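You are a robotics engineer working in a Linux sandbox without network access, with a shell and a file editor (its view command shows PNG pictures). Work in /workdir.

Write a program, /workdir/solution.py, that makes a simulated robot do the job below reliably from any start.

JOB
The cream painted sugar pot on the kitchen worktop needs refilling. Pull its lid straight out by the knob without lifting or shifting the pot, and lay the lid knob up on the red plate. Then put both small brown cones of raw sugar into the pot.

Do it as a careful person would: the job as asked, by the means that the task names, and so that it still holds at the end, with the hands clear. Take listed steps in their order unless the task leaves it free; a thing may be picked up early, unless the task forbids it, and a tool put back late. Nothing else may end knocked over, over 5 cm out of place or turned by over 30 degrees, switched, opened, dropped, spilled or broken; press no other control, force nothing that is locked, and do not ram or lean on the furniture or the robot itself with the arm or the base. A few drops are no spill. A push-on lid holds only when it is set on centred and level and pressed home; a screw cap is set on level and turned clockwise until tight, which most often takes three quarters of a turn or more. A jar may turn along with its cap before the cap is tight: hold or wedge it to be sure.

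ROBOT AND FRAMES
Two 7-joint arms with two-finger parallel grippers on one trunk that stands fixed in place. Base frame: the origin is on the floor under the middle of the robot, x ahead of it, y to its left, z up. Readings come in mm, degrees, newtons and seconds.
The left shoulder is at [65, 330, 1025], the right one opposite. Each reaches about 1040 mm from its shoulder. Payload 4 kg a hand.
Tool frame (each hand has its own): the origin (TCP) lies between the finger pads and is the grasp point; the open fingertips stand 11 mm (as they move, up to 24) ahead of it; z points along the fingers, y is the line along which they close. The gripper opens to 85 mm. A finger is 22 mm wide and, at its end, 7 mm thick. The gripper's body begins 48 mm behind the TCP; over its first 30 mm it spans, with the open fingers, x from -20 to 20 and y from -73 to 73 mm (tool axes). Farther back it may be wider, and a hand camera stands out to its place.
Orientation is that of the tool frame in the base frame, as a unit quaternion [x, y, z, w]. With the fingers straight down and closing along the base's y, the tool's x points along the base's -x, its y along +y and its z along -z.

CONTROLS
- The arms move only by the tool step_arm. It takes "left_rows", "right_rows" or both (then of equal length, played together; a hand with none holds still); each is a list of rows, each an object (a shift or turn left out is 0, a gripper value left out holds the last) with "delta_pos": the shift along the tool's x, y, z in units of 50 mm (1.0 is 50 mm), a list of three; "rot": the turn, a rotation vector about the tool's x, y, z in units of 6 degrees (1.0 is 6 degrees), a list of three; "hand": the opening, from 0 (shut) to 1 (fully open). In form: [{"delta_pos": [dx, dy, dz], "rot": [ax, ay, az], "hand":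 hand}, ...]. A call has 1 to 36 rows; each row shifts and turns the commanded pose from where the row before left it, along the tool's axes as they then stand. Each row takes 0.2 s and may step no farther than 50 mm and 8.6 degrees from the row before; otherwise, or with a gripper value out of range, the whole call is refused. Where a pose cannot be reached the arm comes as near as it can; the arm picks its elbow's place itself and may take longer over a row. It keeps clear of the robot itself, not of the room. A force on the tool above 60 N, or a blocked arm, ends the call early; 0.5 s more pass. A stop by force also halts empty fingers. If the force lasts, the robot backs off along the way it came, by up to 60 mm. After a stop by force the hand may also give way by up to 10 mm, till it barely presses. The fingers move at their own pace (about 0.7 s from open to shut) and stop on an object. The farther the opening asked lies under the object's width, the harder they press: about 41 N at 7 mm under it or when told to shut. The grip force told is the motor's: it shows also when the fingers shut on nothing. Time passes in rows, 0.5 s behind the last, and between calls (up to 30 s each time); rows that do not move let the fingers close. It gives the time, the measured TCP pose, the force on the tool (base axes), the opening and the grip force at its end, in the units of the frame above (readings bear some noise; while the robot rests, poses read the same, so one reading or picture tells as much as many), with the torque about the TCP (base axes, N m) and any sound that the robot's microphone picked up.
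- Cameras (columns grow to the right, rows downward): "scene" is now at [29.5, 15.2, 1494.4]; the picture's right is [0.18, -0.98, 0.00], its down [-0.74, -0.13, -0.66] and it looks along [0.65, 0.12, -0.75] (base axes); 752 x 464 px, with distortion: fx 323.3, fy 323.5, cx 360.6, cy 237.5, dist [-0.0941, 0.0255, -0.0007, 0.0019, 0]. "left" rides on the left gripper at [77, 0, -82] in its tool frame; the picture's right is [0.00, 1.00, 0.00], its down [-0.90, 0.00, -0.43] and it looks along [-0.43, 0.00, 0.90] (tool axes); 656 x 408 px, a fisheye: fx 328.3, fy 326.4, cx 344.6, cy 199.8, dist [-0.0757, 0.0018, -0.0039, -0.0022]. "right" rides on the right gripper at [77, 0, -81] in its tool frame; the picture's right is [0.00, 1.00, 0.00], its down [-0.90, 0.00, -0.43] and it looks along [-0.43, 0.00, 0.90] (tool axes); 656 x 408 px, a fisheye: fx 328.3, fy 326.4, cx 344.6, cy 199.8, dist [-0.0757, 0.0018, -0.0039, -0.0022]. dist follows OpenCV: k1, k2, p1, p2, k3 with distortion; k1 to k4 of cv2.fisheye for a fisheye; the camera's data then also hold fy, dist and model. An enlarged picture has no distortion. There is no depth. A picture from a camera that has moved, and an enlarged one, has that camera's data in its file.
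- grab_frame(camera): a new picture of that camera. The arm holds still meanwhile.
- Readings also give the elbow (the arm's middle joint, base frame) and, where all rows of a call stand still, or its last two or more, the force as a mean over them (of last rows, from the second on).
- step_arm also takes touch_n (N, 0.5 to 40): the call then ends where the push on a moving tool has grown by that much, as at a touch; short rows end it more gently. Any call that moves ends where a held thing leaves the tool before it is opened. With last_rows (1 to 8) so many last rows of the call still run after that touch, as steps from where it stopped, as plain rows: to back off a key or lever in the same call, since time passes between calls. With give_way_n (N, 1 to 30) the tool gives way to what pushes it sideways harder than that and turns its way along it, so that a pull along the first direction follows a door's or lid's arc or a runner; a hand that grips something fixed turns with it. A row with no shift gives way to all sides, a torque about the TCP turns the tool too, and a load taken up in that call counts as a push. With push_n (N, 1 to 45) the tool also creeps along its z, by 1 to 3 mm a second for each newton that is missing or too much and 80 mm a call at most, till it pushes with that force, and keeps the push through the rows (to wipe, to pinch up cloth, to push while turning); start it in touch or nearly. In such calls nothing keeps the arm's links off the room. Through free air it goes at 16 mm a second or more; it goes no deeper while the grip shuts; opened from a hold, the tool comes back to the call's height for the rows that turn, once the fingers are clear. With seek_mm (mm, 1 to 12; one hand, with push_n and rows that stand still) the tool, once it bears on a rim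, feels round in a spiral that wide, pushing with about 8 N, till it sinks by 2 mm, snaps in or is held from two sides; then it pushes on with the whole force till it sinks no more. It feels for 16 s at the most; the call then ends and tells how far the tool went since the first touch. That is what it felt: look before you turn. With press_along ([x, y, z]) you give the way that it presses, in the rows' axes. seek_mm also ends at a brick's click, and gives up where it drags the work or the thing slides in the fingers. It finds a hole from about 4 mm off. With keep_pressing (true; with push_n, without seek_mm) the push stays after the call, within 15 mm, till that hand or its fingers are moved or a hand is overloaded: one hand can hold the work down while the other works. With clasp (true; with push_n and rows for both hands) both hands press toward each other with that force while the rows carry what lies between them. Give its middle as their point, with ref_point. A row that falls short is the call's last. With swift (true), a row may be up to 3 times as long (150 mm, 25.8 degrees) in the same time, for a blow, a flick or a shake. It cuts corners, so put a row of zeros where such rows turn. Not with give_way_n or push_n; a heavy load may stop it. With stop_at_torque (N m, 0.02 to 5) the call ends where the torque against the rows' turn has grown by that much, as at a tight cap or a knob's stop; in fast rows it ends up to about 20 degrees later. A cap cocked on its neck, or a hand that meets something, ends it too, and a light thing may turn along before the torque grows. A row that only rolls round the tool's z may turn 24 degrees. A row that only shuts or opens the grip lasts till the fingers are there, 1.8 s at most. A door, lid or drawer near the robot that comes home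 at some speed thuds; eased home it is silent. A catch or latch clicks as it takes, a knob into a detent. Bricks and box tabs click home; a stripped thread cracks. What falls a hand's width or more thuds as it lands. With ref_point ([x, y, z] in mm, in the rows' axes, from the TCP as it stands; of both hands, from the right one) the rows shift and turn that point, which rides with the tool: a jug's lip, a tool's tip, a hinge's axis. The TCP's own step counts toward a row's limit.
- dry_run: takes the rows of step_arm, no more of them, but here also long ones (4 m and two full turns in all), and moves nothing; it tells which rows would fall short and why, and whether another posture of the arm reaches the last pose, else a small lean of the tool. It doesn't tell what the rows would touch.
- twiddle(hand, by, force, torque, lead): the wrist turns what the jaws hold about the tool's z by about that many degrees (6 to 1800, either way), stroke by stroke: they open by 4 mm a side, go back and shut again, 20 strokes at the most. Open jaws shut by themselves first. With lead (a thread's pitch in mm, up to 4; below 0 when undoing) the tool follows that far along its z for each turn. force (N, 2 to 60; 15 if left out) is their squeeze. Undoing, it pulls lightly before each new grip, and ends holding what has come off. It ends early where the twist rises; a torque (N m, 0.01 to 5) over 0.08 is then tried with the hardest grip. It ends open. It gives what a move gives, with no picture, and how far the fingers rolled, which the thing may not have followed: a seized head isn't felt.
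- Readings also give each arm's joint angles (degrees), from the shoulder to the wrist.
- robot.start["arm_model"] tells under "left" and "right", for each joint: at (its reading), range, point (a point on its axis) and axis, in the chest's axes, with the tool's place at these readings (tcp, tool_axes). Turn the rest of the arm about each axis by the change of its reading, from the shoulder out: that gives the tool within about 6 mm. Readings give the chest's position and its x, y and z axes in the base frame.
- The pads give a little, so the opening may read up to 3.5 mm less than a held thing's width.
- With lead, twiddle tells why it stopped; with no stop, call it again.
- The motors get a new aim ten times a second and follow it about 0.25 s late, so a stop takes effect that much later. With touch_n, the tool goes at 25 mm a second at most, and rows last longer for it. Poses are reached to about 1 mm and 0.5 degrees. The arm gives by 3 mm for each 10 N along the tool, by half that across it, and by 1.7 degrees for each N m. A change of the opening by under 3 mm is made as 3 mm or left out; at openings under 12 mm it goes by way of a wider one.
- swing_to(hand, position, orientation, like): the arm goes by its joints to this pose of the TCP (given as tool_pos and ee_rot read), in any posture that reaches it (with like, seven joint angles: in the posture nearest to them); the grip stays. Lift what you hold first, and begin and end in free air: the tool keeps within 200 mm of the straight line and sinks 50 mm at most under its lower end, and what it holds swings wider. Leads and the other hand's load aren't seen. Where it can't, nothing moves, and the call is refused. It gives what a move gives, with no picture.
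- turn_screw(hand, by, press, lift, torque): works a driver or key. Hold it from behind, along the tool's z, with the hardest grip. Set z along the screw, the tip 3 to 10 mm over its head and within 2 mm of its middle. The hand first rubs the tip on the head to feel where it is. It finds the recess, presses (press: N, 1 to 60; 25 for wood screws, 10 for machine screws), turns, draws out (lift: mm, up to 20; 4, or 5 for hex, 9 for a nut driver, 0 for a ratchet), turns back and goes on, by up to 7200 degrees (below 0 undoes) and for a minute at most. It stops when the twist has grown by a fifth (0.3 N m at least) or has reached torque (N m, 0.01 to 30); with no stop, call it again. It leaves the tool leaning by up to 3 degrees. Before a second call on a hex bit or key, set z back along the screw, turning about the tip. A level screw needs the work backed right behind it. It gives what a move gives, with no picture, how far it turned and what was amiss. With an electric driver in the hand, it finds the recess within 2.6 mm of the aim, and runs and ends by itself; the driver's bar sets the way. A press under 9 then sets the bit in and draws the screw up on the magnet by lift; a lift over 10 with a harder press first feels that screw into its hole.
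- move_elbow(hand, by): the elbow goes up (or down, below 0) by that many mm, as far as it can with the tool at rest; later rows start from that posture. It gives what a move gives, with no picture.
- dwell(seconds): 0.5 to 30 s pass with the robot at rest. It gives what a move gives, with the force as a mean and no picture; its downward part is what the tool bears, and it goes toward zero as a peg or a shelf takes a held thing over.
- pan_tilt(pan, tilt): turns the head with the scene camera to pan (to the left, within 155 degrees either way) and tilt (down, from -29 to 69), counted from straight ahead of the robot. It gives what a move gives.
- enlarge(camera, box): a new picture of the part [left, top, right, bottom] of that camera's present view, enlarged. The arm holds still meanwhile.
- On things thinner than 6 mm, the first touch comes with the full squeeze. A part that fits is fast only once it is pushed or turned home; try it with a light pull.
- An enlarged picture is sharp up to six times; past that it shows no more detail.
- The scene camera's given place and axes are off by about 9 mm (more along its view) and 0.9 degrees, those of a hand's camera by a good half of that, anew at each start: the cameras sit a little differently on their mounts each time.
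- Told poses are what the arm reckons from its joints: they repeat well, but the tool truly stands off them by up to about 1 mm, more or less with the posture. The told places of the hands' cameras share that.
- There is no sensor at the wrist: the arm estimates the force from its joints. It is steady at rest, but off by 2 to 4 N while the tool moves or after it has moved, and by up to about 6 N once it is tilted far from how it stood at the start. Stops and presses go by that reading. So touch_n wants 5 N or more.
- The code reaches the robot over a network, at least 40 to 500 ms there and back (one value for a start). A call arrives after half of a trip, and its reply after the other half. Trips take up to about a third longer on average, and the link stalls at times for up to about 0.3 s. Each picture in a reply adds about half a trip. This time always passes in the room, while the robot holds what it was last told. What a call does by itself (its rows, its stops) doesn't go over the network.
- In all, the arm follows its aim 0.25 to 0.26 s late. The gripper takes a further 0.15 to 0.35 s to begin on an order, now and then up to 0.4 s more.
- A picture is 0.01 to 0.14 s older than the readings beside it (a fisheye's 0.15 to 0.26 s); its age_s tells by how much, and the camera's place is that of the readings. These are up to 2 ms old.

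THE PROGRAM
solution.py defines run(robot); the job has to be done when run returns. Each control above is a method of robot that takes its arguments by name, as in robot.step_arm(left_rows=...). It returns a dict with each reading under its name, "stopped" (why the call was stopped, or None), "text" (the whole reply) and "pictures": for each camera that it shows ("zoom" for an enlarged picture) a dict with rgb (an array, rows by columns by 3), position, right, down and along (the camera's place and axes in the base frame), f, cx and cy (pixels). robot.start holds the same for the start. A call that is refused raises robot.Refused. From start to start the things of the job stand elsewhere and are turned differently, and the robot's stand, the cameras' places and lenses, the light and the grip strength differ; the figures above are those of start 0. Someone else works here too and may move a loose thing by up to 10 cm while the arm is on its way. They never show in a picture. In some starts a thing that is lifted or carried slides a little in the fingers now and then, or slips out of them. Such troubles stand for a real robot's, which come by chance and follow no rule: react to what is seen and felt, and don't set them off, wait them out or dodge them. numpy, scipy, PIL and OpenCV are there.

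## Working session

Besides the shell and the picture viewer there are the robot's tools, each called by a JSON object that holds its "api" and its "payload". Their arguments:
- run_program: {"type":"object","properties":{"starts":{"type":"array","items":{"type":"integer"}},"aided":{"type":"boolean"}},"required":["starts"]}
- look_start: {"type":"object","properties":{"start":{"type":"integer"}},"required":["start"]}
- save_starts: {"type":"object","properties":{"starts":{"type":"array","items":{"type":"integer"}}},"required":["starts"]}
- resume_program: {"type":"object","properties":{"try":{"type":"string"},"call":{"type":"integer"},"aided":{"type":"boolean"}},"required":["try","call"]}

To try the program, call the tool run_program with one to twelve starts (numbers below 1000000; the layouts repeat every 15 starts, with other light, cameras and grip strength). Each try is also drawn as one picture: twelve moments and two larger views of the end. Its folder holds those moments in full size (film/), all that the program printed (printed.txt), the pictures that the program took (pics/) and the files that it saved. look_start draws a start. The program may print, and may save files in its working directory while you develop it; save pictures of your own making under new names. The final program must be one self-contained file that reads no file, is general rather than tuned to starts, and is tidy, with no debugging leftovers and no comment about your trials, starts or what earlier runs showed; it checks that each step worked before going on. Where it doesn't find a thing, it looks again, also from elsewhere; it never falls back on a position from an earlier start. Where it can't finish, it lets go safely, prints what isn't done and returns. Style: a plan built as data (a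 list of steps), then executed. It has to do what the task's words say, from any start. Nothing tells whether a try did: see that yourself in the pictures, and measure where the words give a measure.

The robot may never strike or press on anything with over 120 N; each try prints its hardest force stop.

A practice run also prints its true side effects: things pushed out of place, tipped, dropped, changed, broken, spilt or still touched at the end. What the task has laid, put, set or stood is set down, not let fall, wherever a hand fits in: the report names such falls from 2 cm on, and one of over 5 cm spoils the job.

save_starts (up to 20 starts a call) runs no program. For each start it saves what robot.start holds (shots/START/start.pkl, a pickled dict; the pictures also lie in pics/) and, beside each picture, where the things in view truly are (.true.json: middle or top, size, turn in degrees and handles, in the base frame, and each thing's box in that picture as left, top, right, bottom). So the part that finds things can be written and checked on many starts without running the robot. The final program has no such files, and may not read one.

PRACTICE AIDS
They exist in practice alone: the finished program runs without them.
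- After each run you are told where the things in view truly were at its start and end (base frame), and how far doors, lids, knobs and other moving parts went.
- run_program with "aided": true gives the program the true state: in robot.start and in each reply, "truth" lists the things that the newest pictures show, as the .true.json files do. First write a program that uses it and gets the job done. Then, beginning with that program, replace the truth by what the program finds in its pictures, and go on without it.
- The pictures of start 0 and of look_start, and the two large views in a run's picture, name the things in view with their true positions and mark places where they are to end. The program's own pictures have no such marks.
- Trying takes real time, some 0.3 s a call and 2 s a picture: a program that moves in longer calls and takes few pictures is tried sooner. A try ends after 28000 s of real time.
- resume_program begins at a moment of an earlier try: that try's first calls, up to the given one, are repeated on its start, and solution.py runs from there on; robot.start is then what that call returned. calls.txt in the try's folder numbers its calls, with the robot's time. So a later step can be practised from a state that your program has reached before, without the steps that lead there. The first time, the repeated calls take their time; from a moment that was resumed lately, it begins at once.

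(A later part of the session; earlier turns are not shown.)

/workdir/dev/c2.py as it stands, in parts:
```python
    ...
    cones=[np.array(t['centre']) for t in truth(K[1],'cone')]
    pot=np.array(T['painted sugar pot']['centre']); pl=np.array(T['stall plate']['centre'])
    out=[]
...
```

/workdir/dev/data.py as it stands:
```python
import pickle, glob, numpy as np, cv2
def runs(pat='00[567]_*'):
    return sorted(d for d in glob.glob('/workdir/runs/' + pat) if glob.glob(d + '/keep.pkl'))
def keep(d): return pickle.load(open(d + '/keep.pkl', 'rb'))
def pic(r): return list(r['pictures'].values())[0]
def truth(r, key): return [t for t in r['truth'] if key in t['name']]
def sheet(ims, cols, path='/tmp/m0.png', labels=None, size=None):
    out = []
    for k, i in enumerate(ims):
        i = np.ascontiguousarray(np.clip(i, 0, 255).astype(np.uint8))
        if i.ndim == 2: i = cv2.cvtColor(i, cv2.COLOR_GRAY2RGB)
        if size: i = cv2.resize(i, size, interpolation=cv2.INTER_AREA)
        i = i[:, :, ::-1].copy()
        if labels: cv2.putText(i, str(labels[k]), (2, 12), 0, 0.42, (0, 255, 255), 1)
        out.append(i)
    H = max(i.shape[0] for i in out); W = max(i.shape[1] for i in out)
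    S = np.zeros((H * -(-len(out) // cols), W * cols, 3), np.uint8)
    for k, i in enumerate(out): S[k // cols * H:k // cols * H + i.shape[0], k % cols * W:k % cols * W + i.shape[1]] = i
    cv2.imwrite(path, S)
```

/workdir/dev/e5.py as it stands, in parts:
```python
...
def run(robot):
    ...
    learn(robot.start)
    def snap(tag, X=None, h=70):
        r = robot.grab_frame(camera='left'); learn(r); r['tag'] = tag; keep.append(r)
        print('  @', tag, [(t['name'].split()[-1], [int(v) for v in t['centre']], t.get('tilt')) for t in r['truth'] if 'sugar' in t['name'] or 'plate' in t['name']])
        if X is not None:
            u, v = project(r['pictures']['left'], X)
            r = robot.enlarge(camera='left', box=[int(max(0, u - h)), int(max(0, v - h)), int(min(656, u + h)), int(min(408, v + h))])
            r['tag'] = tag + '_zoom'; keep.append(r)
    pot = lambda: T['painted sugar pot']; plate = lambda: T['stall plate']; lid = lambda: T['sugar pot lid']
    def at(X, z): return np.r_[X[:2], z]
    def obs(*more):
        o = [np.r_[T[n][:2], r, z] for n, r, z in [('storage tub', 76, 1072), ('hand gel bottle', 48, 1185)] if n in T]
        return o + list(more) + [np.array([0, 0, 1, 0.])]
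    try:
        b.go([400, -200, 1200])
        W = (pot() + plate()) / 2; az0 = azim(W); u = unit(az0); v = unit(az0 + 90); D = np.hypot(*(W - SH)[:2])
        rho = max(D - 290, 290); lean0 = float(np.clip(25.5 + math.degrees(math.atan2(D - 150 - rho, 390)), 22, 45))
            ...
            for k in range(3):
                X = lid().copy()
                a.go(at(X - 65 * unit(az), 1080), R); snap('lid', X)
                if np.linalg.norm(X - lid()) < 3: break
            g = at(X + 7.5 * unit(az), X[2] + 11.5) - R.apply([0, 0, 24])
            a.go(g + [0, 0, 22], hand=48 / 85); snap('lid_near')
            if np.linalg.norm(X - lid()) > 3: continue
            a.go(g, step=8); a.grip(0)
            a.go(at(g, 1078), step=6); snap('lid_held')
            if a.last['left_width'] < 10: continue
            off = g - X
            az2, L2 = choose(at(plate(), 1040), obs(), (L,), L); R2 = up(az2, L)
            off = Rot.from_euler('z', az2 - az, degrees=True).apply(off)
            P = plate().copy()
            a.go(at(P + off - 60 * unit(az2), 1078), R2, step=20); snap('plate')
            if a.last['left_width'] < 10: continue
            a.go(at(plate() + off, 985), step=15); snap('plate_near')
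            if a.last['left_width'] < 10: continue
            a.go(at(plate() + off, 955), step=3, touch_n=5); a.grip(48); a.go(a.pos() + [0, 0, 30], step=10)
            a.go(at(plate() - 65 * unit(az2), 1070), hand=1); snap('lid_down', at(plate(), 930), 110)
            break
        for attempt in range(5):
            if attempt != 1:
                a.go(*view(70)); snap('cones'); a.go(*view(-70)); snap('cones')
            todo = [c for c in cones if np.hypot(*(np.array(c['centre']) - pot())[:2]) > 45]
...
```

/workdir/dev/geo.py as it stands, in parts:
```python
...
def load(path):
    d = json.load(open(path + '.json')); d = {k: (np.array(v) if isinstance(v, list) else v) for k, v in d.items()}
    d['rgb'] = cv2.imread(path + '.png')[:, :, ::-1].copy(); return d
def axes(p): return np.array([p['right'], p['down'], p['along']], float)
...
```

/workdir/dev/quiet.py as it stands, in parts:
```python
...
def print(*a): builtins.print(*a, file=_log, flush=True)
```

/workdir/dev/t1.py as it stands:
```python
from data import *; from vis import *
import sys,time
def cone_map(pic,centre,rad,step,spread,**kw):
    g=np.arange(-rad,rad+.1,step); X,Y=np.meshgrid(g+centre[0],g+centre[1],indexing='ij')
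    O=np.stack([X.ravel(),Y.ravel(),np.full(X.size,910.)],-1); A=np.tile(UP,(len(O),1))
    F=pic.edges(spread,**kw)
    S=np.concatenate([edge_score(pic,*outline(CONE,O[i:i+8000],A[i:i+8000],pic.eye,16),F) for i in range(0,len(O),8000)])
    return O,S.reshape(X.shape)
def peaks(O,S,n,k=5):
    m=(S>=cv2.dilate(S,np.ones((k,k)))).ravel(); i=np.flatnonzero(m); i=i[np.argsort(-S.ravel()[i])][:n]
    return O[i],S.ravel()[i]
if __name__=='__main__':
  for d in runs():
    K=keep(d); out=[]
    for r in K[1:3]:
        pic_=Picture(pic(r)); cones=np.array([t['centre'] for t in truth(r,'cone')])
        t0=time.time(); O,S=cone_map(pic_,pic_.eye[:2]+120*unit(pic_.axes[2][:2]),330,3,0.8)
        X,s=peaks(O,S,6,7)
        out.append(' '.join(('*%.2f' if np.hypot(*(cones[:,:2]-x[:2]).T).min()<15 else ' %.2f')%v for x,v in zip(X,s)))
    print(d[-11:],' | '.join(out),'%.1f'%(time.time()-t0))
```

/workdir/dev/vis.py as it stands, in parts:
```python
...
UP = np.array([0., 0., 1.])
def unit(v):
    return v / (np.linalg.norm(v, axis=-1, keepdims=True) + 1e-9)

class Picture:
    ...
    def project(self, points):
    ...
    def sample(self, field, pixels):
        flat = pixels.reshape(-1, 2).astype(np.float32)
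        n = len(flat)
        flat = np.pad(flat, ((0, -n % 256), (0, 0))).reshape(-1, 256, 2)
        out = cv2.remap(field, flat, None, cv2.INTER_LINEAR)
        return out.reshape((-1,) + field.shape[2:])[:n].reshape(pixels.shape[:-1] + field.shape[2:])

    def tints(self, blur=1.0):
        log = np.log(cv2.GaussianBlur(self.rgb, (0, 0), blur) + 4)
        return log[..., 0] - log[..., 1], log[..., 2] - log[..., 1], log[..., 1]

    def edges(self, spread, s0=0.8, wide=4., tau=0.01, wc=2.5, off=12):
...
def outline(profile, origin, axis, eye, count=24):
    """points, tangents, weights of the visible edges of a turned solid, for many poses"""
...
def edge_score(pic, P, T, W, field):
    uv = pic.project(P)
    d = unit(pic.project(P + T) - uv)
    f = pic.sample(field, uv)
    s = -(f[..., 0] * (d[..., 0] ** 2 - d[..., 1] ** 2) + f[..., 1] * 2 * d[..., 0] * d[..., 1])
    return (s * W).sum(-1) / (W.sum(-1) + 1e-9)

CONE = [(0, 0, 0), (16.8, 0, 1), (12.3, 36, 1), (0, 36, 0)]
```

```bash
cd /workdir/dev; cat > t2.py <<'E'
from t1 import *
import pickle
rows=[]; crops=[]
for d in runs():
    K=keep(d)
    for k,r in enumerate(K):
        if r.get('tag') not in('survey','cones'): continue
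        p=Picture(pic(r)); T=truth(r,'cone'); 
        cones=np.array([t['centre'] for t in T if t['centre'][2]<931 ]+[[0,0,0]])
        O,S=cone_map(p,p.eye[:2]+120*unit(p.axes[2][:2]),330,3,0.8)
        X,s=peaks(O,S,40,7)
        pot=np.array(truth(K[1],'painted')[0]['centre']) if truth(K[1],'painted') else np.array(truth(K[3],'painted')[0]['centre'])
        lab=[np.hypot(*(cones[:,:2]-x[:2]).T).min() for x in X]
        rows.append(dict(d=d,k=k,X=X,s=s,lab=np.array(lab),cones=cones[:-1],pot=pot,data=pic(r)))
pickle.dump(rows,open('/tmp/cand.pkl','wb'))
print(len(rows))
E
python3 t2.py; cat > t3.py <<'E'
from t1 import *
rows=pickle.load(open('/tmp/cand.pkl','rb'))
F=[];L=[];C=[]
th=np.arange(8)*np.pi/4; ring=np.c_[np.cos(th),np.sin(th),0*th]
for R in rows:
    p=Picture(R['data']); rg,bg,g=p.tints(0.8); T=np.dstack([rg,bg,g])
    for x,s,l in zip(R['X'],R['s'],R['lab']):
        if np.hypot(*(x-R['pot'])[:2])<55: continue
        if 12<l<35: continue
        top=p.sample(T,p.project(x+[0,0,36]+np.r_[ring*8,ring*4]))
        out=p.sample(T,p.project(x+np.r_[ring*45,ring*55]))
        F.append([s,*top.mean(0),*top.std(0),*(top.mean(0)-np.median(out,0))]); L.append(l<12)
        C.append(cv2.getRectSubPix(p.data['rgb'],(48,48),tuple(p.project(x+[0,0,18]))))
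F=np.array(F);L=np.array(L); np.set_printoptions(precision=3,suppress=True,linewidth=150)
print(L.sum(),(~L).sum())
for q in (0,2,10,50,90,98,100): print(q,np.percentile(F[L],q,axis=0))
print()
for q in (2,10,50,90,98): print(q,np.percentile(F[~L],q,axis=0))
ok=(F[:,1]>0.15)&(F[:,1]<0.5)&(F[:,2]>-0.7)&(F[:,2]<-0.3)
i=np.flatnonzero(~L&ok); i=i[np.argsort(-F[i,0])][:20]
j=np.flatnonzero(L); j=j[np.argsort(F[j,0])][:20]
sheet([C[k]*1.6 for k in np.r_[i,j]],10,labels=['%.2f'%F[k,0] for k in np.r_[i,j]],size=(120,120))
E
python3 t3.py
```

```text
146
178 5306
0 [ 0.198  0.269 -0.655  3.488  0.006  0.009  0.012 -0.023 -0.085 -0.714]
2 [ 0.223  0.272 -0.642  3.624  0.008  0.014  0.014 -0.007 -0.028 -0.636]
10 [ 0.287  0.286 -0.622  3.826  0.009  0.019  0.018  0.016  0.021 -0.507]
50 [ 0.358  0.314 -0.581  4.003  0.013  0.029  0.032  0.059  0.081 -0.307]
90 [ 0.408  0.361 -0.485  4.199  0.02   0.041  0.077  0.103  0.149 -0.164]
98 [ 0.438  0.388 -0.466  4.499  0.026  0.047  0.195  0.122  0.183  0.238]
100 [ 0.472  0.417 -0.458  4.674  0.033  0.066  0.258  0.127  0.194  0.391]

2 [ 0.191 -0.435 -1.707  2.366  0.005  0.004  0.011 -0.546 -1.24  -1.23 ]
10 [ 0.199 -0.247 -0.689  3.192  0.01   0.006  0.024 -0.366 -0.377 -0.736]
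50 [ 0.223  0.186 -0.255  4.264  0.027  0.016  0.07  -0.007  0.     0.034]
90 [ 0.279  0.645 -0.142  5.103  0.073  0.091  0.24   0.36   0.215  0.734]
98 [ 0.31   1.272 -0.069  5.456  0.457  0.316  0.632  0.982  0.34   1.397]
```

View /tmp/m0.png

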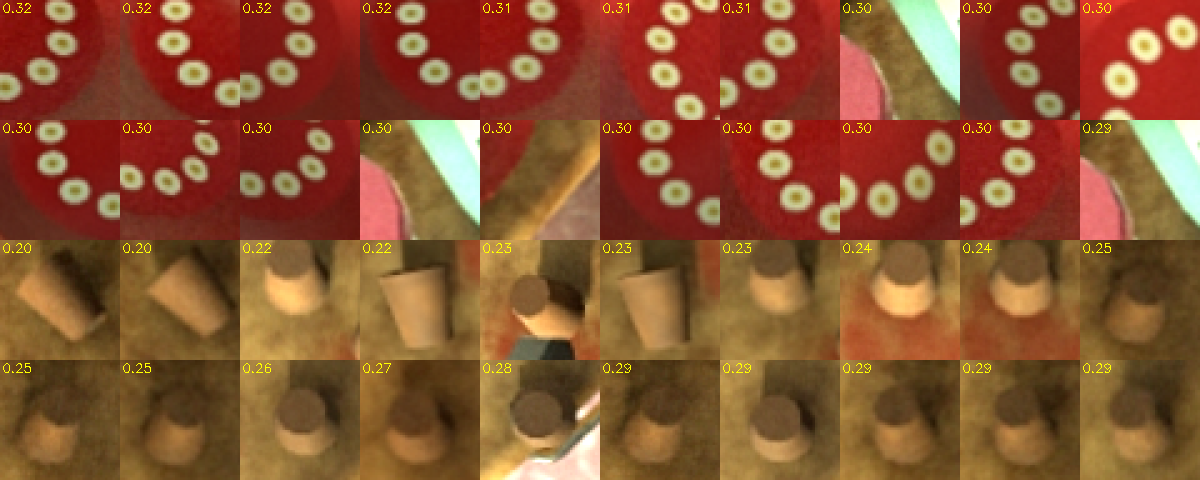

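```bash
cd /workdir/dev; cat >> vis.py <<'E'

def climb(score, start, steps, rounds=((3., 2), (1.5, 1), (0.8, .5), (0, .25), (0, .125))):
    """pattern search; score(list of params, spread)"""
    best = np.array(start, float); steps = np.array(steps, float)
    moves = np.stack(np.meshgrid(*[[0, -1, 1] if s else [0] for s in steps]), -1).reshape(-1, len(steps)) * steps
    for spread, scale in rounds:
        for _ in range(12):
            s = score(best + moves * scale, spread)
            i = int(np.argmax(s))
            best = best + moves[i] * scale
            if i == 0: break
    return best, float(s[i])
LID = [(0, 0, 0), (44.7, 0, 0), (44.7, 3, 1), (11, 26, 0), (11, 36, 2), (9.3, 40, 3), (0, 40, 0)]
PLATE = [(0, 15, 0), (100, 15, 0), (100, 17, 1), (0, 17, 0)]
RIM = [(0, 91, 0), (43, 91, 0), (43, 92, 1), (0, 92, 0)]
E
cat > k1.py <<'E'
from data import *; from vis import *
from scipy.optimize import least_squares
import time
def fitpos(p,shape,X,free=(1,1,1)):
    dist=np.linalg.norm(X-p.eye); px=dist/p.focal[0]
    def sc(Q,sp): return edge_score(p,*outline(shape,Q,np.tile(UP,(len(Q),1)),p.eye,48),p.edges(sp))
    g=np.arange(-14,14.1,max(2*px,1.)); G=np.stack(np.meshgrid(g,g,[-6,0,6]),-1).reshape(-1,3)+X
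    X0=G[np.argmax(sc(G,1.5))]
    return climb(sc,X0,np.array(free)*max(px,.4)*1.5,((1.5,1),(.8,.5),(0,.25),(0,.125)))
res={}
for d in runs():
    K=keep(d); obs=[]
    for k,r in enumerate(K[1:],1):
        tag=r['tag']
        if 'zoom' in tag or tag in('in','lid_held','plate_near'): continue
        p=Picture(pic(r)); R=Rot.from_quat(r['left_ee_rot']); tp=np.array(r['left_tool_pos'])
        lidon=[t for t in truth(r,'pot lid') if abs(t['centre'][2]-1022)<1.5 and not t.get('tilt')]
        for t in r['truth']:
            if 'centre' not in t or t.get('tilt'): continue
            c=np.array(t['centre'],float); n=t['name']
            if 'cone' in n and abs(c[2]-928)<1.1: sh,X,ref=CONE,c-[0,0,18],24
            elif n=='stall plate': sh,X,ref=PLATE,np.r_[c[:2],910],17
            elif n=='sugar pot lid' and (abs(c[2]-1022)<1.5 or abs(c[2]-936)<1.5): sh,X,ref=LID,c-[0,0,20],12
            elif n=='painted sugar pot' and k>8 and not lidon and tag in('pot','inside','cones'): sh,X,ref=RIM,np.r_[c[:2],910],92
            else: continue
            uv=p.project(X+[0,0,ref])
            if not(80<uv[0]<580 and 40<uv[1]<300): continue
            Y,s=fitpos(p,sh,X)
            obs.append(dict(k=k,tag=tag,n=n,X=X+[0,0,ref],Y=Y+[0,0,ref],s=s,eye=p.eye,R=R))
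    res[d]=obs
pickle.dump(res,open('/tmp/obs.pkl','wb'))
E
time python3 k1.py
cat > k2.py <<'E'
from data import *; from vis import *
from scipy.optimize import least_squares
np.set_printoptions(precision=2,suppress=True,linewidth=150)
res=pickle.load(open('/tmp/obs.pkl','rb')); cal={}; sc={}
for d,obs in res.items():
    obs=[o for o in obs if o['s']>0.3]
    x=np.array([o['R'].inv().apply(o['X']-o['eye']) for o in obs]); y=np.array([o['R'].inv().apply(o['Y']-o['eye']) for o in obs])
    def f(q):
        v=x-q[:3]; w=Rot.from_rotvec(np.radians(q[3:])).apply(y)
        return ((unit(v)-unit(w))*np.linalg.norm(v,axis=1,keepdims=True))
    o=least_squares(lambda q:f(q).ravel(),np.zeros(6),loss='cauchy',f_scale=0.7); e=np.linalg.norm(f(o.x),axis=1)
    cal[d]=o.x; print(d[-11:],len(obs),o.x,np.percentile(e,[50,90]))
    for ob,a,b,ee in zip(obs,x,y,e):
        if ee<2: sc.setdefault(ob['n'],[]).append((np.linalg.norm(a-o.x[:3])/np.linalg.norm(b),ob['s']))
for n,v in sc.items(): print(n,np.percentile(np.array(v)*100,[10,50,90],axis=0).T)
pickle.dump(cal,open('/tmp/cal.pkl','wb'))
E
python3 k2.py
```

```text
Traceback (most recent call last):
  File "/workdir/dev/k1.py", line 16, in <module>
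    p=Picture(pic(r)); R=Rot.from_quat(r['left_ee_rot']); tp=np.array(r['left_tool_pos'])
                                       ~^^^^^^^^^^^^^^^
KeyError: 'left_ee_rot'

real	0m0.405s
user	0m0.502s
sys	0m0.084s
Traceback (most recent call last):
  File "/workdir/dev/k2.py", line 4, in <module>
    res=pickle.load(open('/tmp/obs.pkl','rb')); cal={}; sc={}
                    ~~~~^^^^^^^^^^^^^^^^^^^^^
FileNotFoundError: [Errno 2] No such file or directory: '/tmp/obs.pkl'
```

```bash
cd /workdir/dev; python3 - <<'E'
from data import *
K=keep(runs()[0]); print(list(K[1].keys())); print(K[1]['text'][:400]); print({k:v for k,v in pic(K[1]).items() if k!='rgb'}); print({k:v for k,v in pic(K[4]).items() if k!='rgb'})
print({k:v for k,v in K[0]['pictures']['left'].items() if k!='rgb'}); print(K[0]['left_tool_pos'],K[0]['left_ee_rot'])
E
```

```text
['stopped', 'text', 'taken', 'truth', 'pictures', 'tag']
taken
{'position': array([ 156.2,  613.7, 1300.1]), 'right': array([ 8.538e-01, -5.207e-01,  1.000e-04]), 'down': array([-0.5197, -0.8523,  0.0592]), 'along': array([-0.0307, -0.0505, -0.9982]), 'f': 328.3, 'cx': 344.6, 'cy': 199.8, 'fy': 326.4, 'dist': array([-0.0757,  0.0018, -0.0039, -0.0022]), 'model': 'fisheye', 'age_s': 0.161}
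{'position': array([ 207.1,  741.3, 1189.7]), 'right': array([ 0.9436, -0.3311,  0.0051]), 'down': array([-0.3297, -0.9407, -0.0807]), 'along': array([ 0.0315,  0.0745, -0.9967]), 'f': 1422.8, 'cx': 340.6, 'cy': 565.6, 'age_s': 0.17}
{'position': array([ 273.7,  414.2, 1295.5]), 'right': array([6.0e-04, 1.0e+00, 1.4e-03]), 'down': array([ 0.9023, -0.0012,  0.431 ]), 'along': array([ 0.431 ,  0.001 , -0.9023]), 'f': 328.3, 'cx': 344.6, 'cy': 199.8, 'fy': 326.4, 'dist': array([-0.0757,  0.0018, -0.0039, -0.0022]), 'model': 'fisheye', 'age_s': 0.184}
[350.9, 415.2, 1213.8] [0.0, 1.0, 0.0, 0.0]
```

```bash
cd /workdir/dev; cat >> data.py <<'E'
from scipy.spatial.transform import Rotation as Rot
_a=np.radians(25.5); MOUNT=np.array([[0,1,0],[-np.cos(_a),0,-np.sin(_a)],[-np.sin(_a),0,np.cos(_a)]])
def toolrot(p): return Rot.from_matrix(np.array([p['right'],p['down'],p['along']]).T@MOUNT)
E
sed -i "s/R=Rot.from_quat(r\['left_ee_rot'\]); tp=np.array(r\['left_tool_pos'\])/R=toolrot(pic(r))/" k1.py; time python3 k1.py; python3 k2.py
python3 - <<'E'
from data import *
for d in runs()[:20:2]:
    K=keep(d); p=K[0]['pictures']['left']; R=Rot.from_quat(K[0]['left_ee_rot'])
    print(np.round(R.inv().apply(p['position']-np.array(K[0]['left_tool_pos'])),1), np.round(R.inv().apply(p['along']),3),p['f'],p['cx'],p['cy'])
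E
```

```text
/005_start1 46 [-1.48  5.74  3.77 -0.52 -0.36  0.25] [0.76 1.43]
005_start10 41 [-1.31 -0.16  4.84 -0.51  0.04 -0.71] [1.01 2.58]
/005_start2 53 [-1.12  3.68 -0.92  0.43  0.41 -0.46] [1.69 3.55]
006_start11 55 [-3.34 -5.71  5.35  0.26  0.42 -0.01] [1.6  3.79]
006_start12 74 [ 1.84  1.52 -0.85 -0.21 -0.01 -0.15] [1.02 2.67]
006_start13 44 [-9.78  4.45 10.73 -0.02  0.41  0.23] [1.38 4.24]
006_start14 56 [ 0.18 -0.38  0.72 -0.02  0.55 -0.22] [1.59 2.96]
006_start15 69 [ 3.88 -0.97 -9.78 -0.53  0.18 -0.72] [1.26 3.11]
/006_start3 31 [ 1.98 -0.34 -1.27 -0.14 -0.26  0.17] [1.46 3.06]
/006_start4 52 [-2.55 -0.03 -0.07  0.04 -0.25  0.48] [1.35 2.85]
/006_start5 39 [ 2.42 -0.7   2.3  -0.17  0.36  0.45] [0.96 4.32]
/006_start6 49 [ 0.02  0.66 -6.96 -0.15  0.25 -0.74] [1.24 2.46]
/006_start7 37 [-2.87 -1.4  -0.03  0.14 -0.33  0.09] [1.25 2.88]
/006_start8 49 [-0.18 -0.34 -0.    0.48 -0.09  0.24] [1.44 2.76]
/006_start9 42 [ 2.71 -5.35 -0.41  0.01 -0.28 -0.46] [0.96 3.49]
007_start10 37 [-1.08  0.69  3.95 -0.33  0.09 -0.75] [1.18 2.87]
007_start12 58 [ 1.8   1.19 -2.61 -0.26  0.17 -0.24] [1.03 2.26]
007_start14 59 [ 0.1  -0.81  2.84 -0.02  0.4  -0.2 ] [1.74 3.11]
007_start15 50 [  3.1   -1.07 -10.22  -0.54   0.29  -0.72] [1.34 3.19]
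/007_start6 69 [ 1.28  2.07 -5.42 -0.1  -0.02 -0.32] [1.24 2.91]
stall plate [[ 99.07  99.9  100.8 ]
 [ 63.49  82.05  87.73]]
small cone of raw sugar [[94.22 96.69 98.84]
 [39.49 45.79 52.54]]
sugar pot lid [[ 98.01  98.88 100.43]
 [ 31.76  41.5   59.9 ]]
painted sugar pot [[ 97.69  98.99 102.11]
 [ 80.01  82.26  88.87]]
[ 77.2  -1.  -81.7] [-0.431  0.001  0.902] 328.3 344.6 199.8
[ 76.3   0.3 -81.9] [-0.43  -0.001  0.903] 328.3 344.6 199.8
[ 77.6   0.5 -81.7] [-0.43   0.001  0.903] 328.3 344.6 199.8
[ 76.4  -1.5 -81.9] [-0.43  -0.002  0.903] 328.3 344.6 199.8
[ 77.3  -1.3 -82. ] [-0.429  0.     0.903] 328.3 344.6 199.8
[ 78.   -0.6 -81.9] [-0.43  -0.     0.903] 328.3 344.6 199.8
[ 77.4  -0.6 -81.7] [-0.431 -0.     0.902] 328.3 344.6 199.8
[ 77.8  -0.1 -81.8] [-0.432 -0.     0.902] 328.3 344.6 199.8
[ 77.6   0.5 -81.7] [-0.43   0.001  0.903] 328.3 344.6 199.8
[ 76.2   0.8 -81.8] [-0.43  -0.     0.903] 328.3 344.6 199.8
real	0m49.866s
user	0m49.377s
sys	0m0.808s
```

```bash
cd /workdir/dev; cat > k3.py <<'E'
from data import *; from vis import *; import geo
from scipy.optimize import least_squares
np.set_printoptions(precision=2,suppress=True,linewidth=150)
cal=pickle.load(open('/tmp/cal.pkl','rb'))
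def fixed(data,R,q):
    d=dict(data); W=R*Rot.from_rotvec(np.radians(q[3:]))*R.inv()
    d['position']=data['position']+R.apply(q[:3])
    for k in('right','down','along'): d[k]=W.apply(data[k])
    return d
if __name__=='__main__':
  ims=[]
  for d,tag,shape,name,dz in [('007_start6','cone_zoom',CONE,'cone',18),('006_start13','cone_near_zoom',CONE,'cone',18),('006_start9','lid_zoom',LID,'pot lid',20),('006_start9','lid_down_zoom',LID,'pot lid',20),('006_start4','inside_zoom',RIM,'painted',46),('006_start4','cone_zoom',CONE,'cone',18)]:
    d='/workdir/runs/'+d; K=keep(d); k=[i for i,r in enumerate(K) if r.get('tag')==tag][0]
    p=Picture(fixed(pic(K[k]),toolrot(pic(K[k-1])),cal[d])); im=np.clip(p.rgb*1.4,0,255).astype(np.uint8)
    for t in truth(K[k-1],name):
        P,T,W=outline(shape,np.array([t['centre']])-[0,0,dz],UP[None],p.eye,48)
        for uv in p.project(P[W>0]): cv2.circle(im,tuple(int(round(v)) for v in uv),2,(0,255,255),-1)
    ims.append(im)
  sheet(ims,3,size=(450,450))
E
python3 k3.py
```

```text
(no output)
```

View /tmp/m0.png

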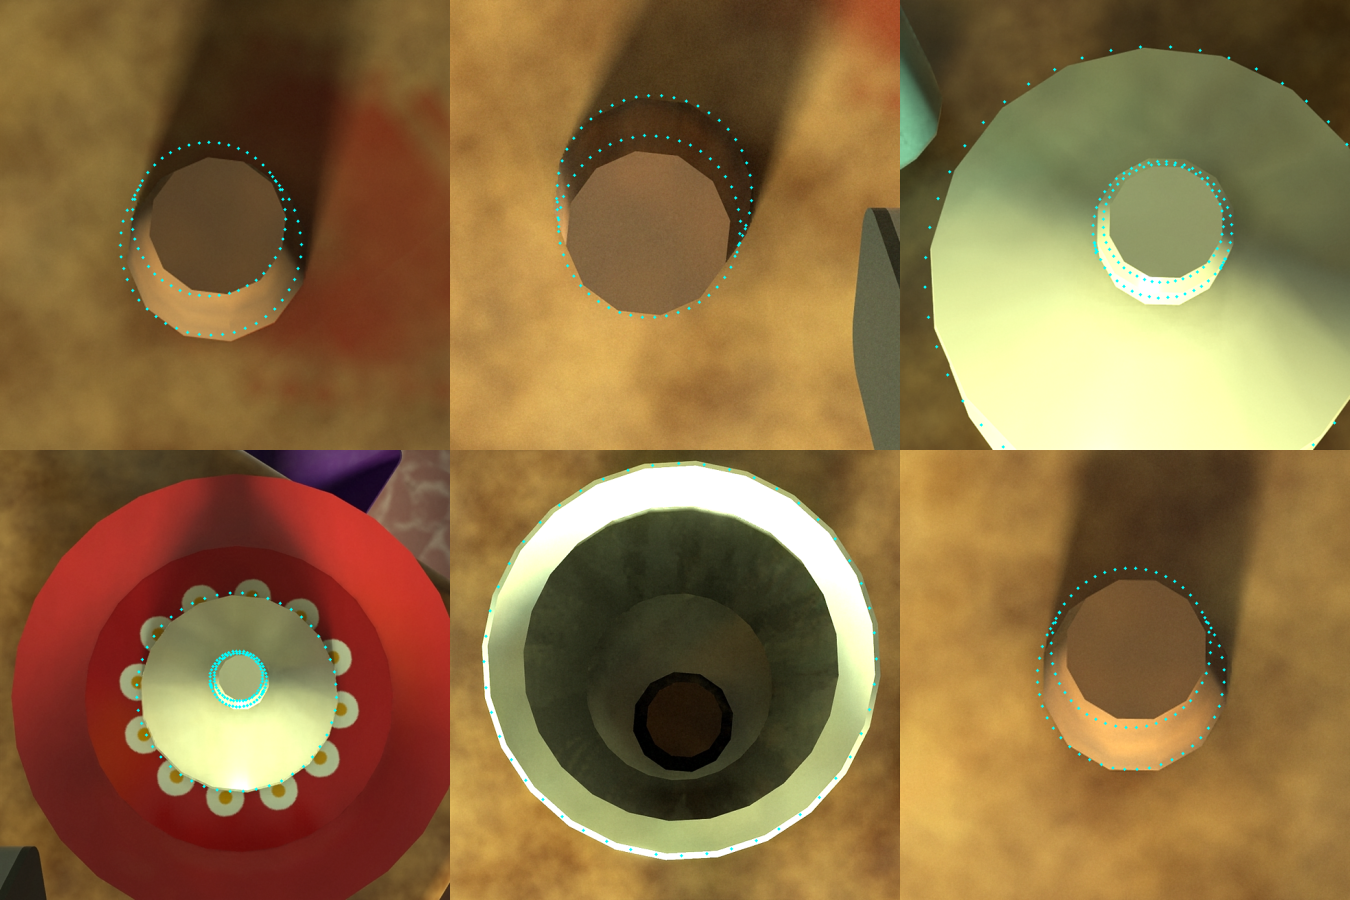

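```bash
cd /workdir/dev; cat > k4.py <<'E'
from k3 import *
def ringfit(p,c,r,h,dr=2.,dh=0):
    # ring with free x,y,r at fixed height
    th=(np.arange(96)+.5)*2*np.pi/96; O=np.c_[np.cos(th),np.sin(th),0*th]; T=np.c_[-np.sin(th),np.cos(th),0*th]
    def sc(Q,sp):
        P=np.c_[Q[:,:2],np.full(len(Q),h)][:,None]+Q[:,2,None,None]*O
        return edge_score(p,P,T*0.3,np.ones(P.shape[:2]),p.edges(sp))
    g=np.arange(-3,3.1,.4); G=np.stack(np.meshgrid(g,g,np.arange(-dr,dr+.01,.3)),-1).reshape(-1,3)+[c[0],c[1],r]
    return climb(sc,G[np.argmax(sc(G,1.5))],[.3,.3,.3],((1.5,1),(.8,.5),(.8,.25)))
out={}
for d in runs():
    K=keep(d)
    for k,r in enumerate(K):
        tag=r.get('tag') or ''
        todo={'cone_zoom':[('cone',11,946,2),('cone',16.7,910,1.5)],'cone_near_zoom':[('cone',11,946,2),('cone',16.7,910,1.5)],'lid_zoom':[('pot lid',9,1042,1),('pot lid',11,1039,.7),('pot lid',44.6,1005,1.5)],'lid_down_zoom':[('pot lid',44.6,919,1.5),('pot lid',9,956,1),('plate',99,927,2),('plate',66,916,4)],'inside_zoom':[('painted',43,1002,1.5),('painted',34,998,2)]}.get(tag)
        if not todo: continue
        p=Picture(fixed(pic(r),toolrot(pic(K[k-1])),cal[d]))
        for name,rr,h,dr in todo:
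            for t in truth(K[k-1],name):
                if t.get('tilt') or np.abs(p.project(np.array(t['centre'],float))-328).max()>200: continue
                q,s=ringfit(p,t['centre'],rr,h,dr)
                u=unit((np.array(t['centre'])-p.eye)[:2])
                out.setdefault((tag,name,rr,h),[]).append([q[2],s,(q[:2]-t['centre'][:2])@u,np.linalg.norm(q[:2]-t['centre'][:2])])
for k,v in out.items():
    v=np.array(v); print(k,len(v),'r',np.percentile(v[:,0],[20,50,80]),'s,along,err',np.median(v[:,1:],0))
E
time python3 k4.py
```

```text
('lid_zoom', 'pot lid', 9, 1042) 25 r [8.83 8.9  8.97] s,along,err [ 0.64 -0.31  0.49]
('lid_zoom', 'pot lid', 11, 1039) 25 r [10.9  10.98 11.05] s,along,err [ 0.43 -0.23  0.64]
('lid_zoom', 'pot lid', 44.6, 1005) 25 r [44.08 44.38 44.54] s,along,err [ 0.38 -0.31  0.53]
('lid_down_zoom', 'pot lid', 44.6, 919) 20 r [44.21 44.38 44.54] s,along,err [ 0.49 -0.63  1.08]
('lid_down_zoom', 'pot lid', 9, 956) 20 r [8.75 8.82 8.84] s,along,err [ 0.67 -0.25  0.69]
('lid_down_zoom', 'plate', 99, 927) 20 r [98.62 99.06 99.34] s,along,err [ 0.61 -0.87  1.12]
('lid_down_zoom', 'plate', 66, 916) 20 r [69.64 69.95 70.13] s,along,err [ 0.64 -0.69  1.01]
('cone_zoom', 'cone', 11, 946) 50 r [10.79 10.8  10.88] s,along,err [ 0.6  -0.46  0.85]
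('cone_zoom', 'cone', 16.7, 910) 50 r [16.62 16.77 16.85] s,along,err [ 0.44 -0.44  0.92]
('cone_near_zoom', 'cone', 11, 946) 43 r [10.8  10.88 10.95] s,along,err [0.58 1.12 1.26]
('cone_near_zoom', 'cone', 16.7, 910) 43 r [16.7  16.85 16.97] s,along,err [0.28 0.96 1.17]
('inside_zoom', 'painted', 43, 1002) 37 r [43.15 43.6  43.96] s,along,err [ 0.78 -0.78  0.83]
('inside_zoom', 'painted', 34, 998) 37 r [35.09 35.3  35.52] s,along,err [ 0.81 -0.93  1.06]
real	0m34.072s
user	0m26.889s
sys	0m1.710s
```

```bash
cd /workdir/dev; python3 - <<'E'
s=open('vis.py').read()
s=s.replace("CONE = [(0, 0, 0), (16.8, 0, 1), (12.3, 36, 1), (0, 36, 0)]","CONE = [(0, 0, 0), (16.7, 0, 1), (10.8, 36, 1.5), (0, 36, 0)]")
s=s[:s.index('LID = ')]+'''LID = [(0, 0, 0), (44.4, 0, 0), (44.4, 3, 1), (10.9, 26, 0), (10.9, 37, 1.5), (8.85, 40, 3), (0, 40, 0)]
PLATE = [(0, 15, 0), (99, 15, 0), (99, 17, 1), (70, 6, 1), (0, 6, 0)]
RIM = [(0, 91, 0), (43.6, 91, 0), (43.6, 92, 1), (35.3, 88, 1), (35.2, 87, 0), (0, 87, 0)]
'''
open('vis.py','w').write(s)
E
python3 k1.py; python3 k2.py
```

```text
/005_start1 45 [-1.14  5.49  4.31 -0.54 -0.45  0.18] [0.44 0.93]
005_start10 43 [-0.52  0.86  5.66 -0.31 -0.17 -0.49] [0.91 1.49]
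/005_start2 53 [ 0.23  3.95  1.25  0.46 -0.   -0.35] [1.05 2.55]
006_start11 55 [-3.13 -5.63  4.83  0.24  0.36 -0.07] [1.13 2.33]
006_start12 74 [ 2.25  1.76 -1.6  -0.15 -0.03 -0.11] [0.64 1.1 ]
006_start13 44 [-9.59  4.36 12.91  0.03  0.1   0.12] [0.7  1.57]
006_start14 58 [ 0.38  0.01  2.27  0.07  0.42 -0.2 ] [1.08 2.  ]
006_start15 71 [ 4.1  -0.43 -9.18 -0.46  0.2  -0.45] [0.77 2.11]
/006_start3 32 [ 3.37  0.71 -0.45 -0.01 -0.56  0.74] [0.65 1.91]
/006_start4 52 [-2.85  0.21 -0.38  0.11 -0.18  0.47] [1.09 1.87]
/006_start5 41 [ 2.91 -0.19  5.08 -0.05 -0.01  0.45] [0.52 1.96]
/006_start6 50 [ 1.26  1.89 -5.92 -0.02 -0.01 -0.39] [0.9  1.62]
/006_start7 38 [-1.46 -0.65  1.84  0.25 -0.74  0.33] [0.9  1.97]
/006_start8 49 [ 0.51 -0.5   0.76  0.46 -0.27  0.2 ] [0.88 2.53]
/006_start9 42 [ 3.09 -5.7  -1.33 -0.03 -0.26 -0.54] [0.74 1.64]
007_start10 38 [-0.71  1.74  5.26 -0.1  -0.07 -0.56] [0.79 1.73]
007_start12 62 [ 2.34  1.8  -1.35 -0.13 -0.04 -0.11] [0.66 1.21]
007_start14 63 [ 0.95 -0.3   3.11  0.02  0.26 -0.11] [1.27 2.15]
007_start15 53 [ 4.15 -0.45 -8.65 -0.47  0.11 -0.5 ] [0.7  1.86]
/007_start6 69 [ 1.58  1.9  -5.16 -0.09 -0.08 -0.33] [0.84 1.77]
stall plate [[ 99.52 100.04 100.54]
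 [ 55.3   70.31  77.07]]
small cone of raw sugar [[ 98.17  99.75 101.13]
 [ 48.84  57.92  65.31]]
sugar pot lid [[ 98.53  99.44 101.08]
 [ 30.86  41.29  62.09]]
painted sugar pot [[ 97.72  99.24 100.1 ]
 [ 66.46  69.74  83.69]]
```

```bash
cd /workdir/dev; cat > f1.py <<'E'
from k3 import *
def tip(w): return math.sqrt(57.5**2 - (w / 2 - 5.7)**2) - 33
ims=[]
for d in ['007_start6','006_start13','006_start9']:
    d='/workdir/runs/'+d; K=keep(d)
    ps=[pic(r) for r in K[1:4]]
    R=toolrot(ps[0]); p=Picture(fixed(ps[0],R,cal[d]))
    pl=K[0]['pictures']['left']; off=Rot.from_quat(K[0]['left_ee_rot']).inv().apply(pl['position']-np.array(K[0]['left_tool_pos']))
    tcp=ps[0]['position']-R.apply(off)
    w=K[0]['left_width']; t=tip(w)
    im=np.clip((ps[2]['rgb']/255.)**.55*330,0,255).astype(np.uint8); Z=4
    im=cv2.resize(im,None,fx=Z,fy=Z,interpolation=cv2.INTER_CUBIC)
    for s in(-1,1):
        for x in(-11,11):
            for y in (w/2,w/2+7):
                for z in (t,t-37.5):
                    uv=(p.project(tcp+R.apply([x,s*y,z]))+.5)*Z-.5; cv2.circle(im,tuple(int(round(v)) for v in uv),3,(0,255,255),-1)
    ims+= [im[230*Z:370*Z,140*Z:260*Z],im[230*Z:370*Z,425*Z:545*Z]]
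    print(w,off)
sheet(ims[0::2]+ims[1::2],3)
E
python3 f1.py
```

```text
85.1 [ 76.   -0.4 -81.9]
85.2 [ 77.    1.2 -81.8]
85.2 [ 77.76  -0.1  -81.84]
```

View /tmp/m0.png

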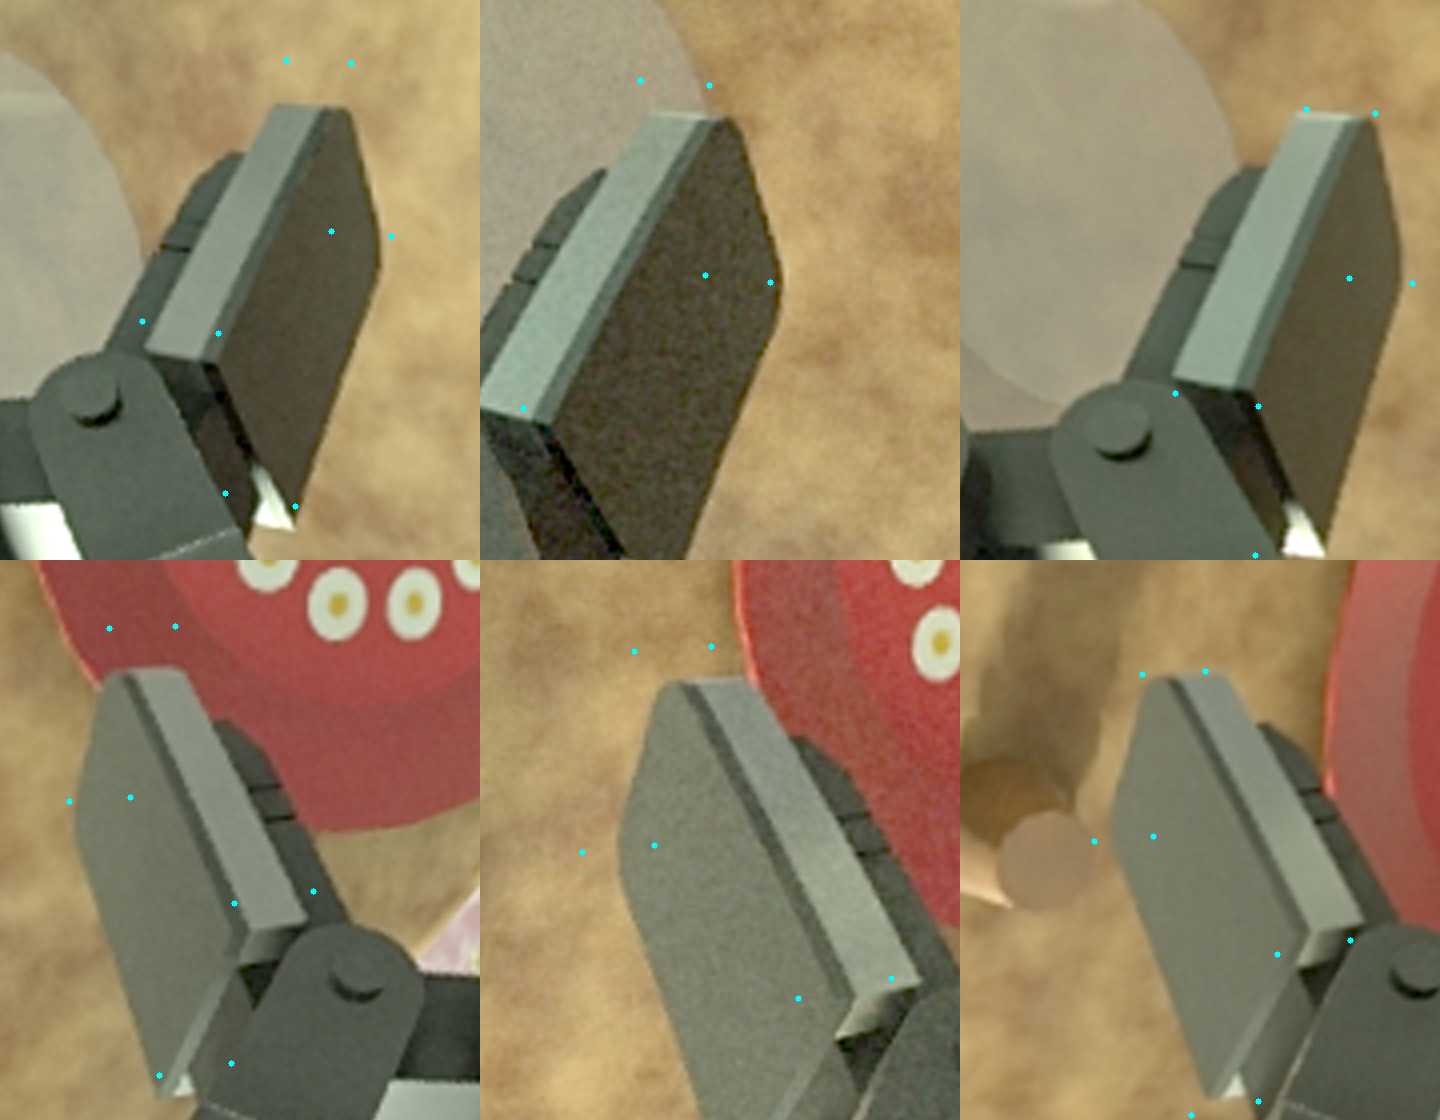

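```bash
cd /workdir/dev; cat > f2.py <<'E'
from k3 import *
def tip(w): return math.sqrt(57.5**2 - (w / 2 - 5.7)**2) - 33
def finger_lines(w,t):
    y=w/2
    L=[((11,y+1,t),(11,y+6.5,t),4),((11,y+7,t-1),(11,y+7,t-36),8),((8,y,t),(-8,y,t),6),((-11,y,t-4),(-11,y,t-34),8),((11,y+2,t-37.5),(11,y+6.5,t-37.5),3),((11,y+1.4,t-2),(11,y+1.4,t-36),6)]
    P=[];T=[]
    for a,b,n in L:
        for s in(1,-1):
            a_,b_=np.array(a)*[1,s,1],np.array(b)*[1,s,1]
            P+=list(np.linspace(a_,b_,n)); T+=[unit(b_-a_)]*n
    return np.array(P),np.array(T)
if __name__=='__main__':
  out=[]
  for d in runs():
    K=keep(d); ps=[Picture(pic(r)) for r in K[1:4]]
    pl=K[0]['pictures']['left']; off=Rot.from_quat(K[0]['left_ee_rot']).inv().apply(pl['position']-np.array(K[0]['left_tool_pos']))
    P,T=finger_lines(85.2,11.)
    def sc(Q,sp,ps=ps):
        tot=0
        for p in ps:
            R=toolrot(p.data); X=p.eye+(P-off-Q[:,None])@R.as_matrix().T
            tot=tot+edge_score(p,X,R.apply(T)*.3,np.ones(X.shape[:2]),p.edges(sp))
        return tot/len(ps)
    g=np.arange(-16,16.1,1.); G=np.stack(np.meshgrid(g,g,np.arange(-20,20.1,2)),-1).reshape(-1,3)
    q,s=climb(sc,G[np.argmax(sc(G,1.5))],[1,1,1],((1.5,1),(.8,.5),(0,.25),(0,.125)))
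    c=cal[d]; F=np.array([0,0,0.])-off   # ray to the TCP
    # equivalent pure shift of the truth-based error, for a point at the fingers
    eq=F-Rot.from_rotvec(np.radians(c[3:])).inv().apply(F-c[:3])
    print(d[-11:],q,'%.2f'%s,eq,'diff',q-eq, off); out.append(np.r_[q-eq,off,eq])
  out=np.array(out); print(out.mean(0),out.std(0)); print(np.corrcoef(out.T)[:3])
E
time python3 f2.py
```

```text
/005_start1 [-3.38  7.    6.88] 0.56 [-1.73  5.99  3.76] diff [-1.64  1.01  3.11] [ 77.2  -1.  -81.7]
005_start10 [-2.75  2.    6.62] 0.59 [-0.76  1.94  5.43] diff [-1.99  0.06  1.19] [ 77.7   0.1 -81.6]
/005_start2 [1.12 4.38 3.12] 0.58 [0.2  3.76 1.21] diff [0.92 0.61 1.91] [ 76.3   0.3 -81.9]
006_start11 [-1.   -5.5   6.25] 0.55 [-2.63 -5.85  5.32] diff [1.63 0.35 0.93] [ 76.1  -0.1 -81.9]
006_start12 [ 0.88  0.5  -1.12] 0.61 [ 2.21  2.15 -1.63] diff [-1.33 -1.65  0.51] [ 77.6    0.46 -81.7 ]
006_start13 [-9.12  1.75 15.75] 0.52 [-9.46  4.18 13.03] diff [ 0.34 -2.43  2.72] [ 77.    1.2 -81.8]
006_start14 [1.75 2.62 4.88] 0.57 [0.98 0.18 2.84] diff [0.77 2.45 2.04] [ 76.4  -1.5 -81.9]
006_start15 [ 5.   -0.12 -6.5 ] 0.60 [ 4.41  0.93 -8.89] diff [ 0.59 -1.05  2.39] [ 76.2   0.8 -81.8]
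/006_start3 [0.75 0.88 2.88] 0.54 [ 2.54 -0.3  -1.24] diff [-1.79  1.18  4.12] [ 77.28  -1.32 -82.  ]
/006_start4 [-2.5  -2.12  3.25] 0.57 [-3.1  -0.55 -0.62] diff [ 0.6  -1.58  3.87] [ 76.1   0.6 -81.7]
/006_start5 [ 0.62 -0.12  6.  ] 0.56 [ 2.89 -0.76  5.07] diff [-2.26  0.64  0.93] [ 78.04  -0.6  -81.86]
/006_start6 [ 3.25  2.88 -3.38] 0.63 [ 1.23  2.45 -5.93] diff [2.02 0.42 2.56] [ 76.   -0.4 -81.9]
/006_start7 [-3.88 -0.75  2.  ] 0.58 [-2.5  -1.44  0.87] diff [-1.37  0.69  1.13] [ 77.4   -0.64 -81.7 ]
/006_start8 [-0.75 -3.75  2.  ] 0.60 [ 0.13 -1.42  0.4 ] diff [-0.88 -2.33  1.6 ] [ 77.7    0.32 -81.9 ]
/006_start9 [ 0.38 -5.   -0.75] 0.62 [ 2.77 -4.89 -1.69] diff [-2.39 -0.11  0.94] [ 77.76  -0.1  -81.84]
007_start10 [-2.75  2.12  6.38] 0.58 [-0.82  2.63  5.18] diff [-1.93 -0.5   1.2 ] [ 77.7   0.1 -81.6]
007_start12 [ 0.75  0.5  -1.12] 0.61 [ 2.28  2.14 -1.39] diff [-1.53 -1.64  0.27] [ 77.6    0.46 -81.7 ]
007_start14 [1.75 2.62 5.  ] 0.56 [ 1.31 -0.18  3.46] diff [0.44 2.81 1.54] [ 76.4  -1.5 -81.9]
007_start15 [ 5.   -0.25 -6.5 ] 0.60 [ 4.31  0.98 -8.49] diff [ 0.69 -1.23  1.99] [ 76.2   0.8 -81.8]
/007_start6 [ 3.12  2.75 -3.62] 0.62 [ 1.44  2.49 -5.27] diff [1.69 0.26 1.64] [ 76.   -0.4 -81.9]
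[ -0.37  -0.1    1.83  76.93  -0.12 -81.81   0.28   0.72   0.57] [1.43 1.41 1.02 0.71 0.77 0.11 3.1  2.78 5.16]
[[ 1.    0.08  0.26 -0.94  0.1  -0.44 -0.11  0.04 -0.27]
 [ 0.08  1.    0.07 -0.2  -0.91 -0.37  0.21 -0.11  0.09]
 [ 0.26  0.07  1.   -0.41 -0.12 -0.26 -0.22  0.26 -0.08]]
real	0m25.075s
user	0m23.184s
sys	0m2.352s
```

```bash
cd /workdir/dev; cat > f3.py <<'E'
from k3 import *
import re,ast,os
for d in runs()[3::3]:
    f=d+'/log.txt' if os.path.exists(d+'/log.txt') else d+'/printed.txt'
    K=[r for r in keep(d)[1:] if 'zoom' not in r['tag']]; K0=keep(d)[0]; pos=None; o=[];k=0
    for l in open(f):
        m=re.search(r'\| t (\S+) pos (\[.*?\])',l)
        if m: pos=np.array(ast.literal_eval(m[2]))
        if l.startswith('  @'):
            p=pic(K[k]); k+=1; o.append(toolrot(p).inv().apply(p['position']-pos))
    o=np.array(o); print(d[-10:],np.percentile(o,[10,50,90],axis=0).T.ravel(), 'start',Rot.from_quat(K0['left_ee_rot']).inv().apply(K0['pictures']['left']['position']-np.array(K0['left_tool_pos'])),K0['left_tool_pos'])
E
python3 f3.py
```

```text
06_start11 [ 77.37  77.79  78.15   0.06   0.32   0.94 -81.65 -81.19 -80.93] start [ 76.1  -0.1 -81.9] [319.7, 330.1, 1193.5]
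06_start14 [ 77.41  77.61  77.94   1.01   1.27   1.67 -81.9  -81.52 -81.15] start [ 76.4  -1.5 -81.9] [325.1, 325.6, 1193.3]
006_start4 [ 77.36  77.62  77.88  -0.91  -0.56  -0.35 -81.65 -81.23 -80.71] start [ 76.1   0.6 -81.7] [293.6, 353.5, 1234.1]
006_start7 [ 76.19  76.43  76.83   0.16   0.62   0.86 -82.25 -82.01 -81.67] start [ 77.4   -0.64 -81.7 ] [363.9, 404.2, 1193.6]
07_start10 [ 76.24  76.5   76.76  -0.52  -0.26  -0.02 -82.23 -82.01 -81.64] start [ 77.7   0.1 -81.6] [372.2, 395.8, 1193.6]
07_start15 [ 77.27  77.76  78.05  -1.2   -0.72  -0.19 -81.85 -81.46 -80.92] start [ 76.2   0.8 -81.8] [346.7, 418.4, 1193.3]
```

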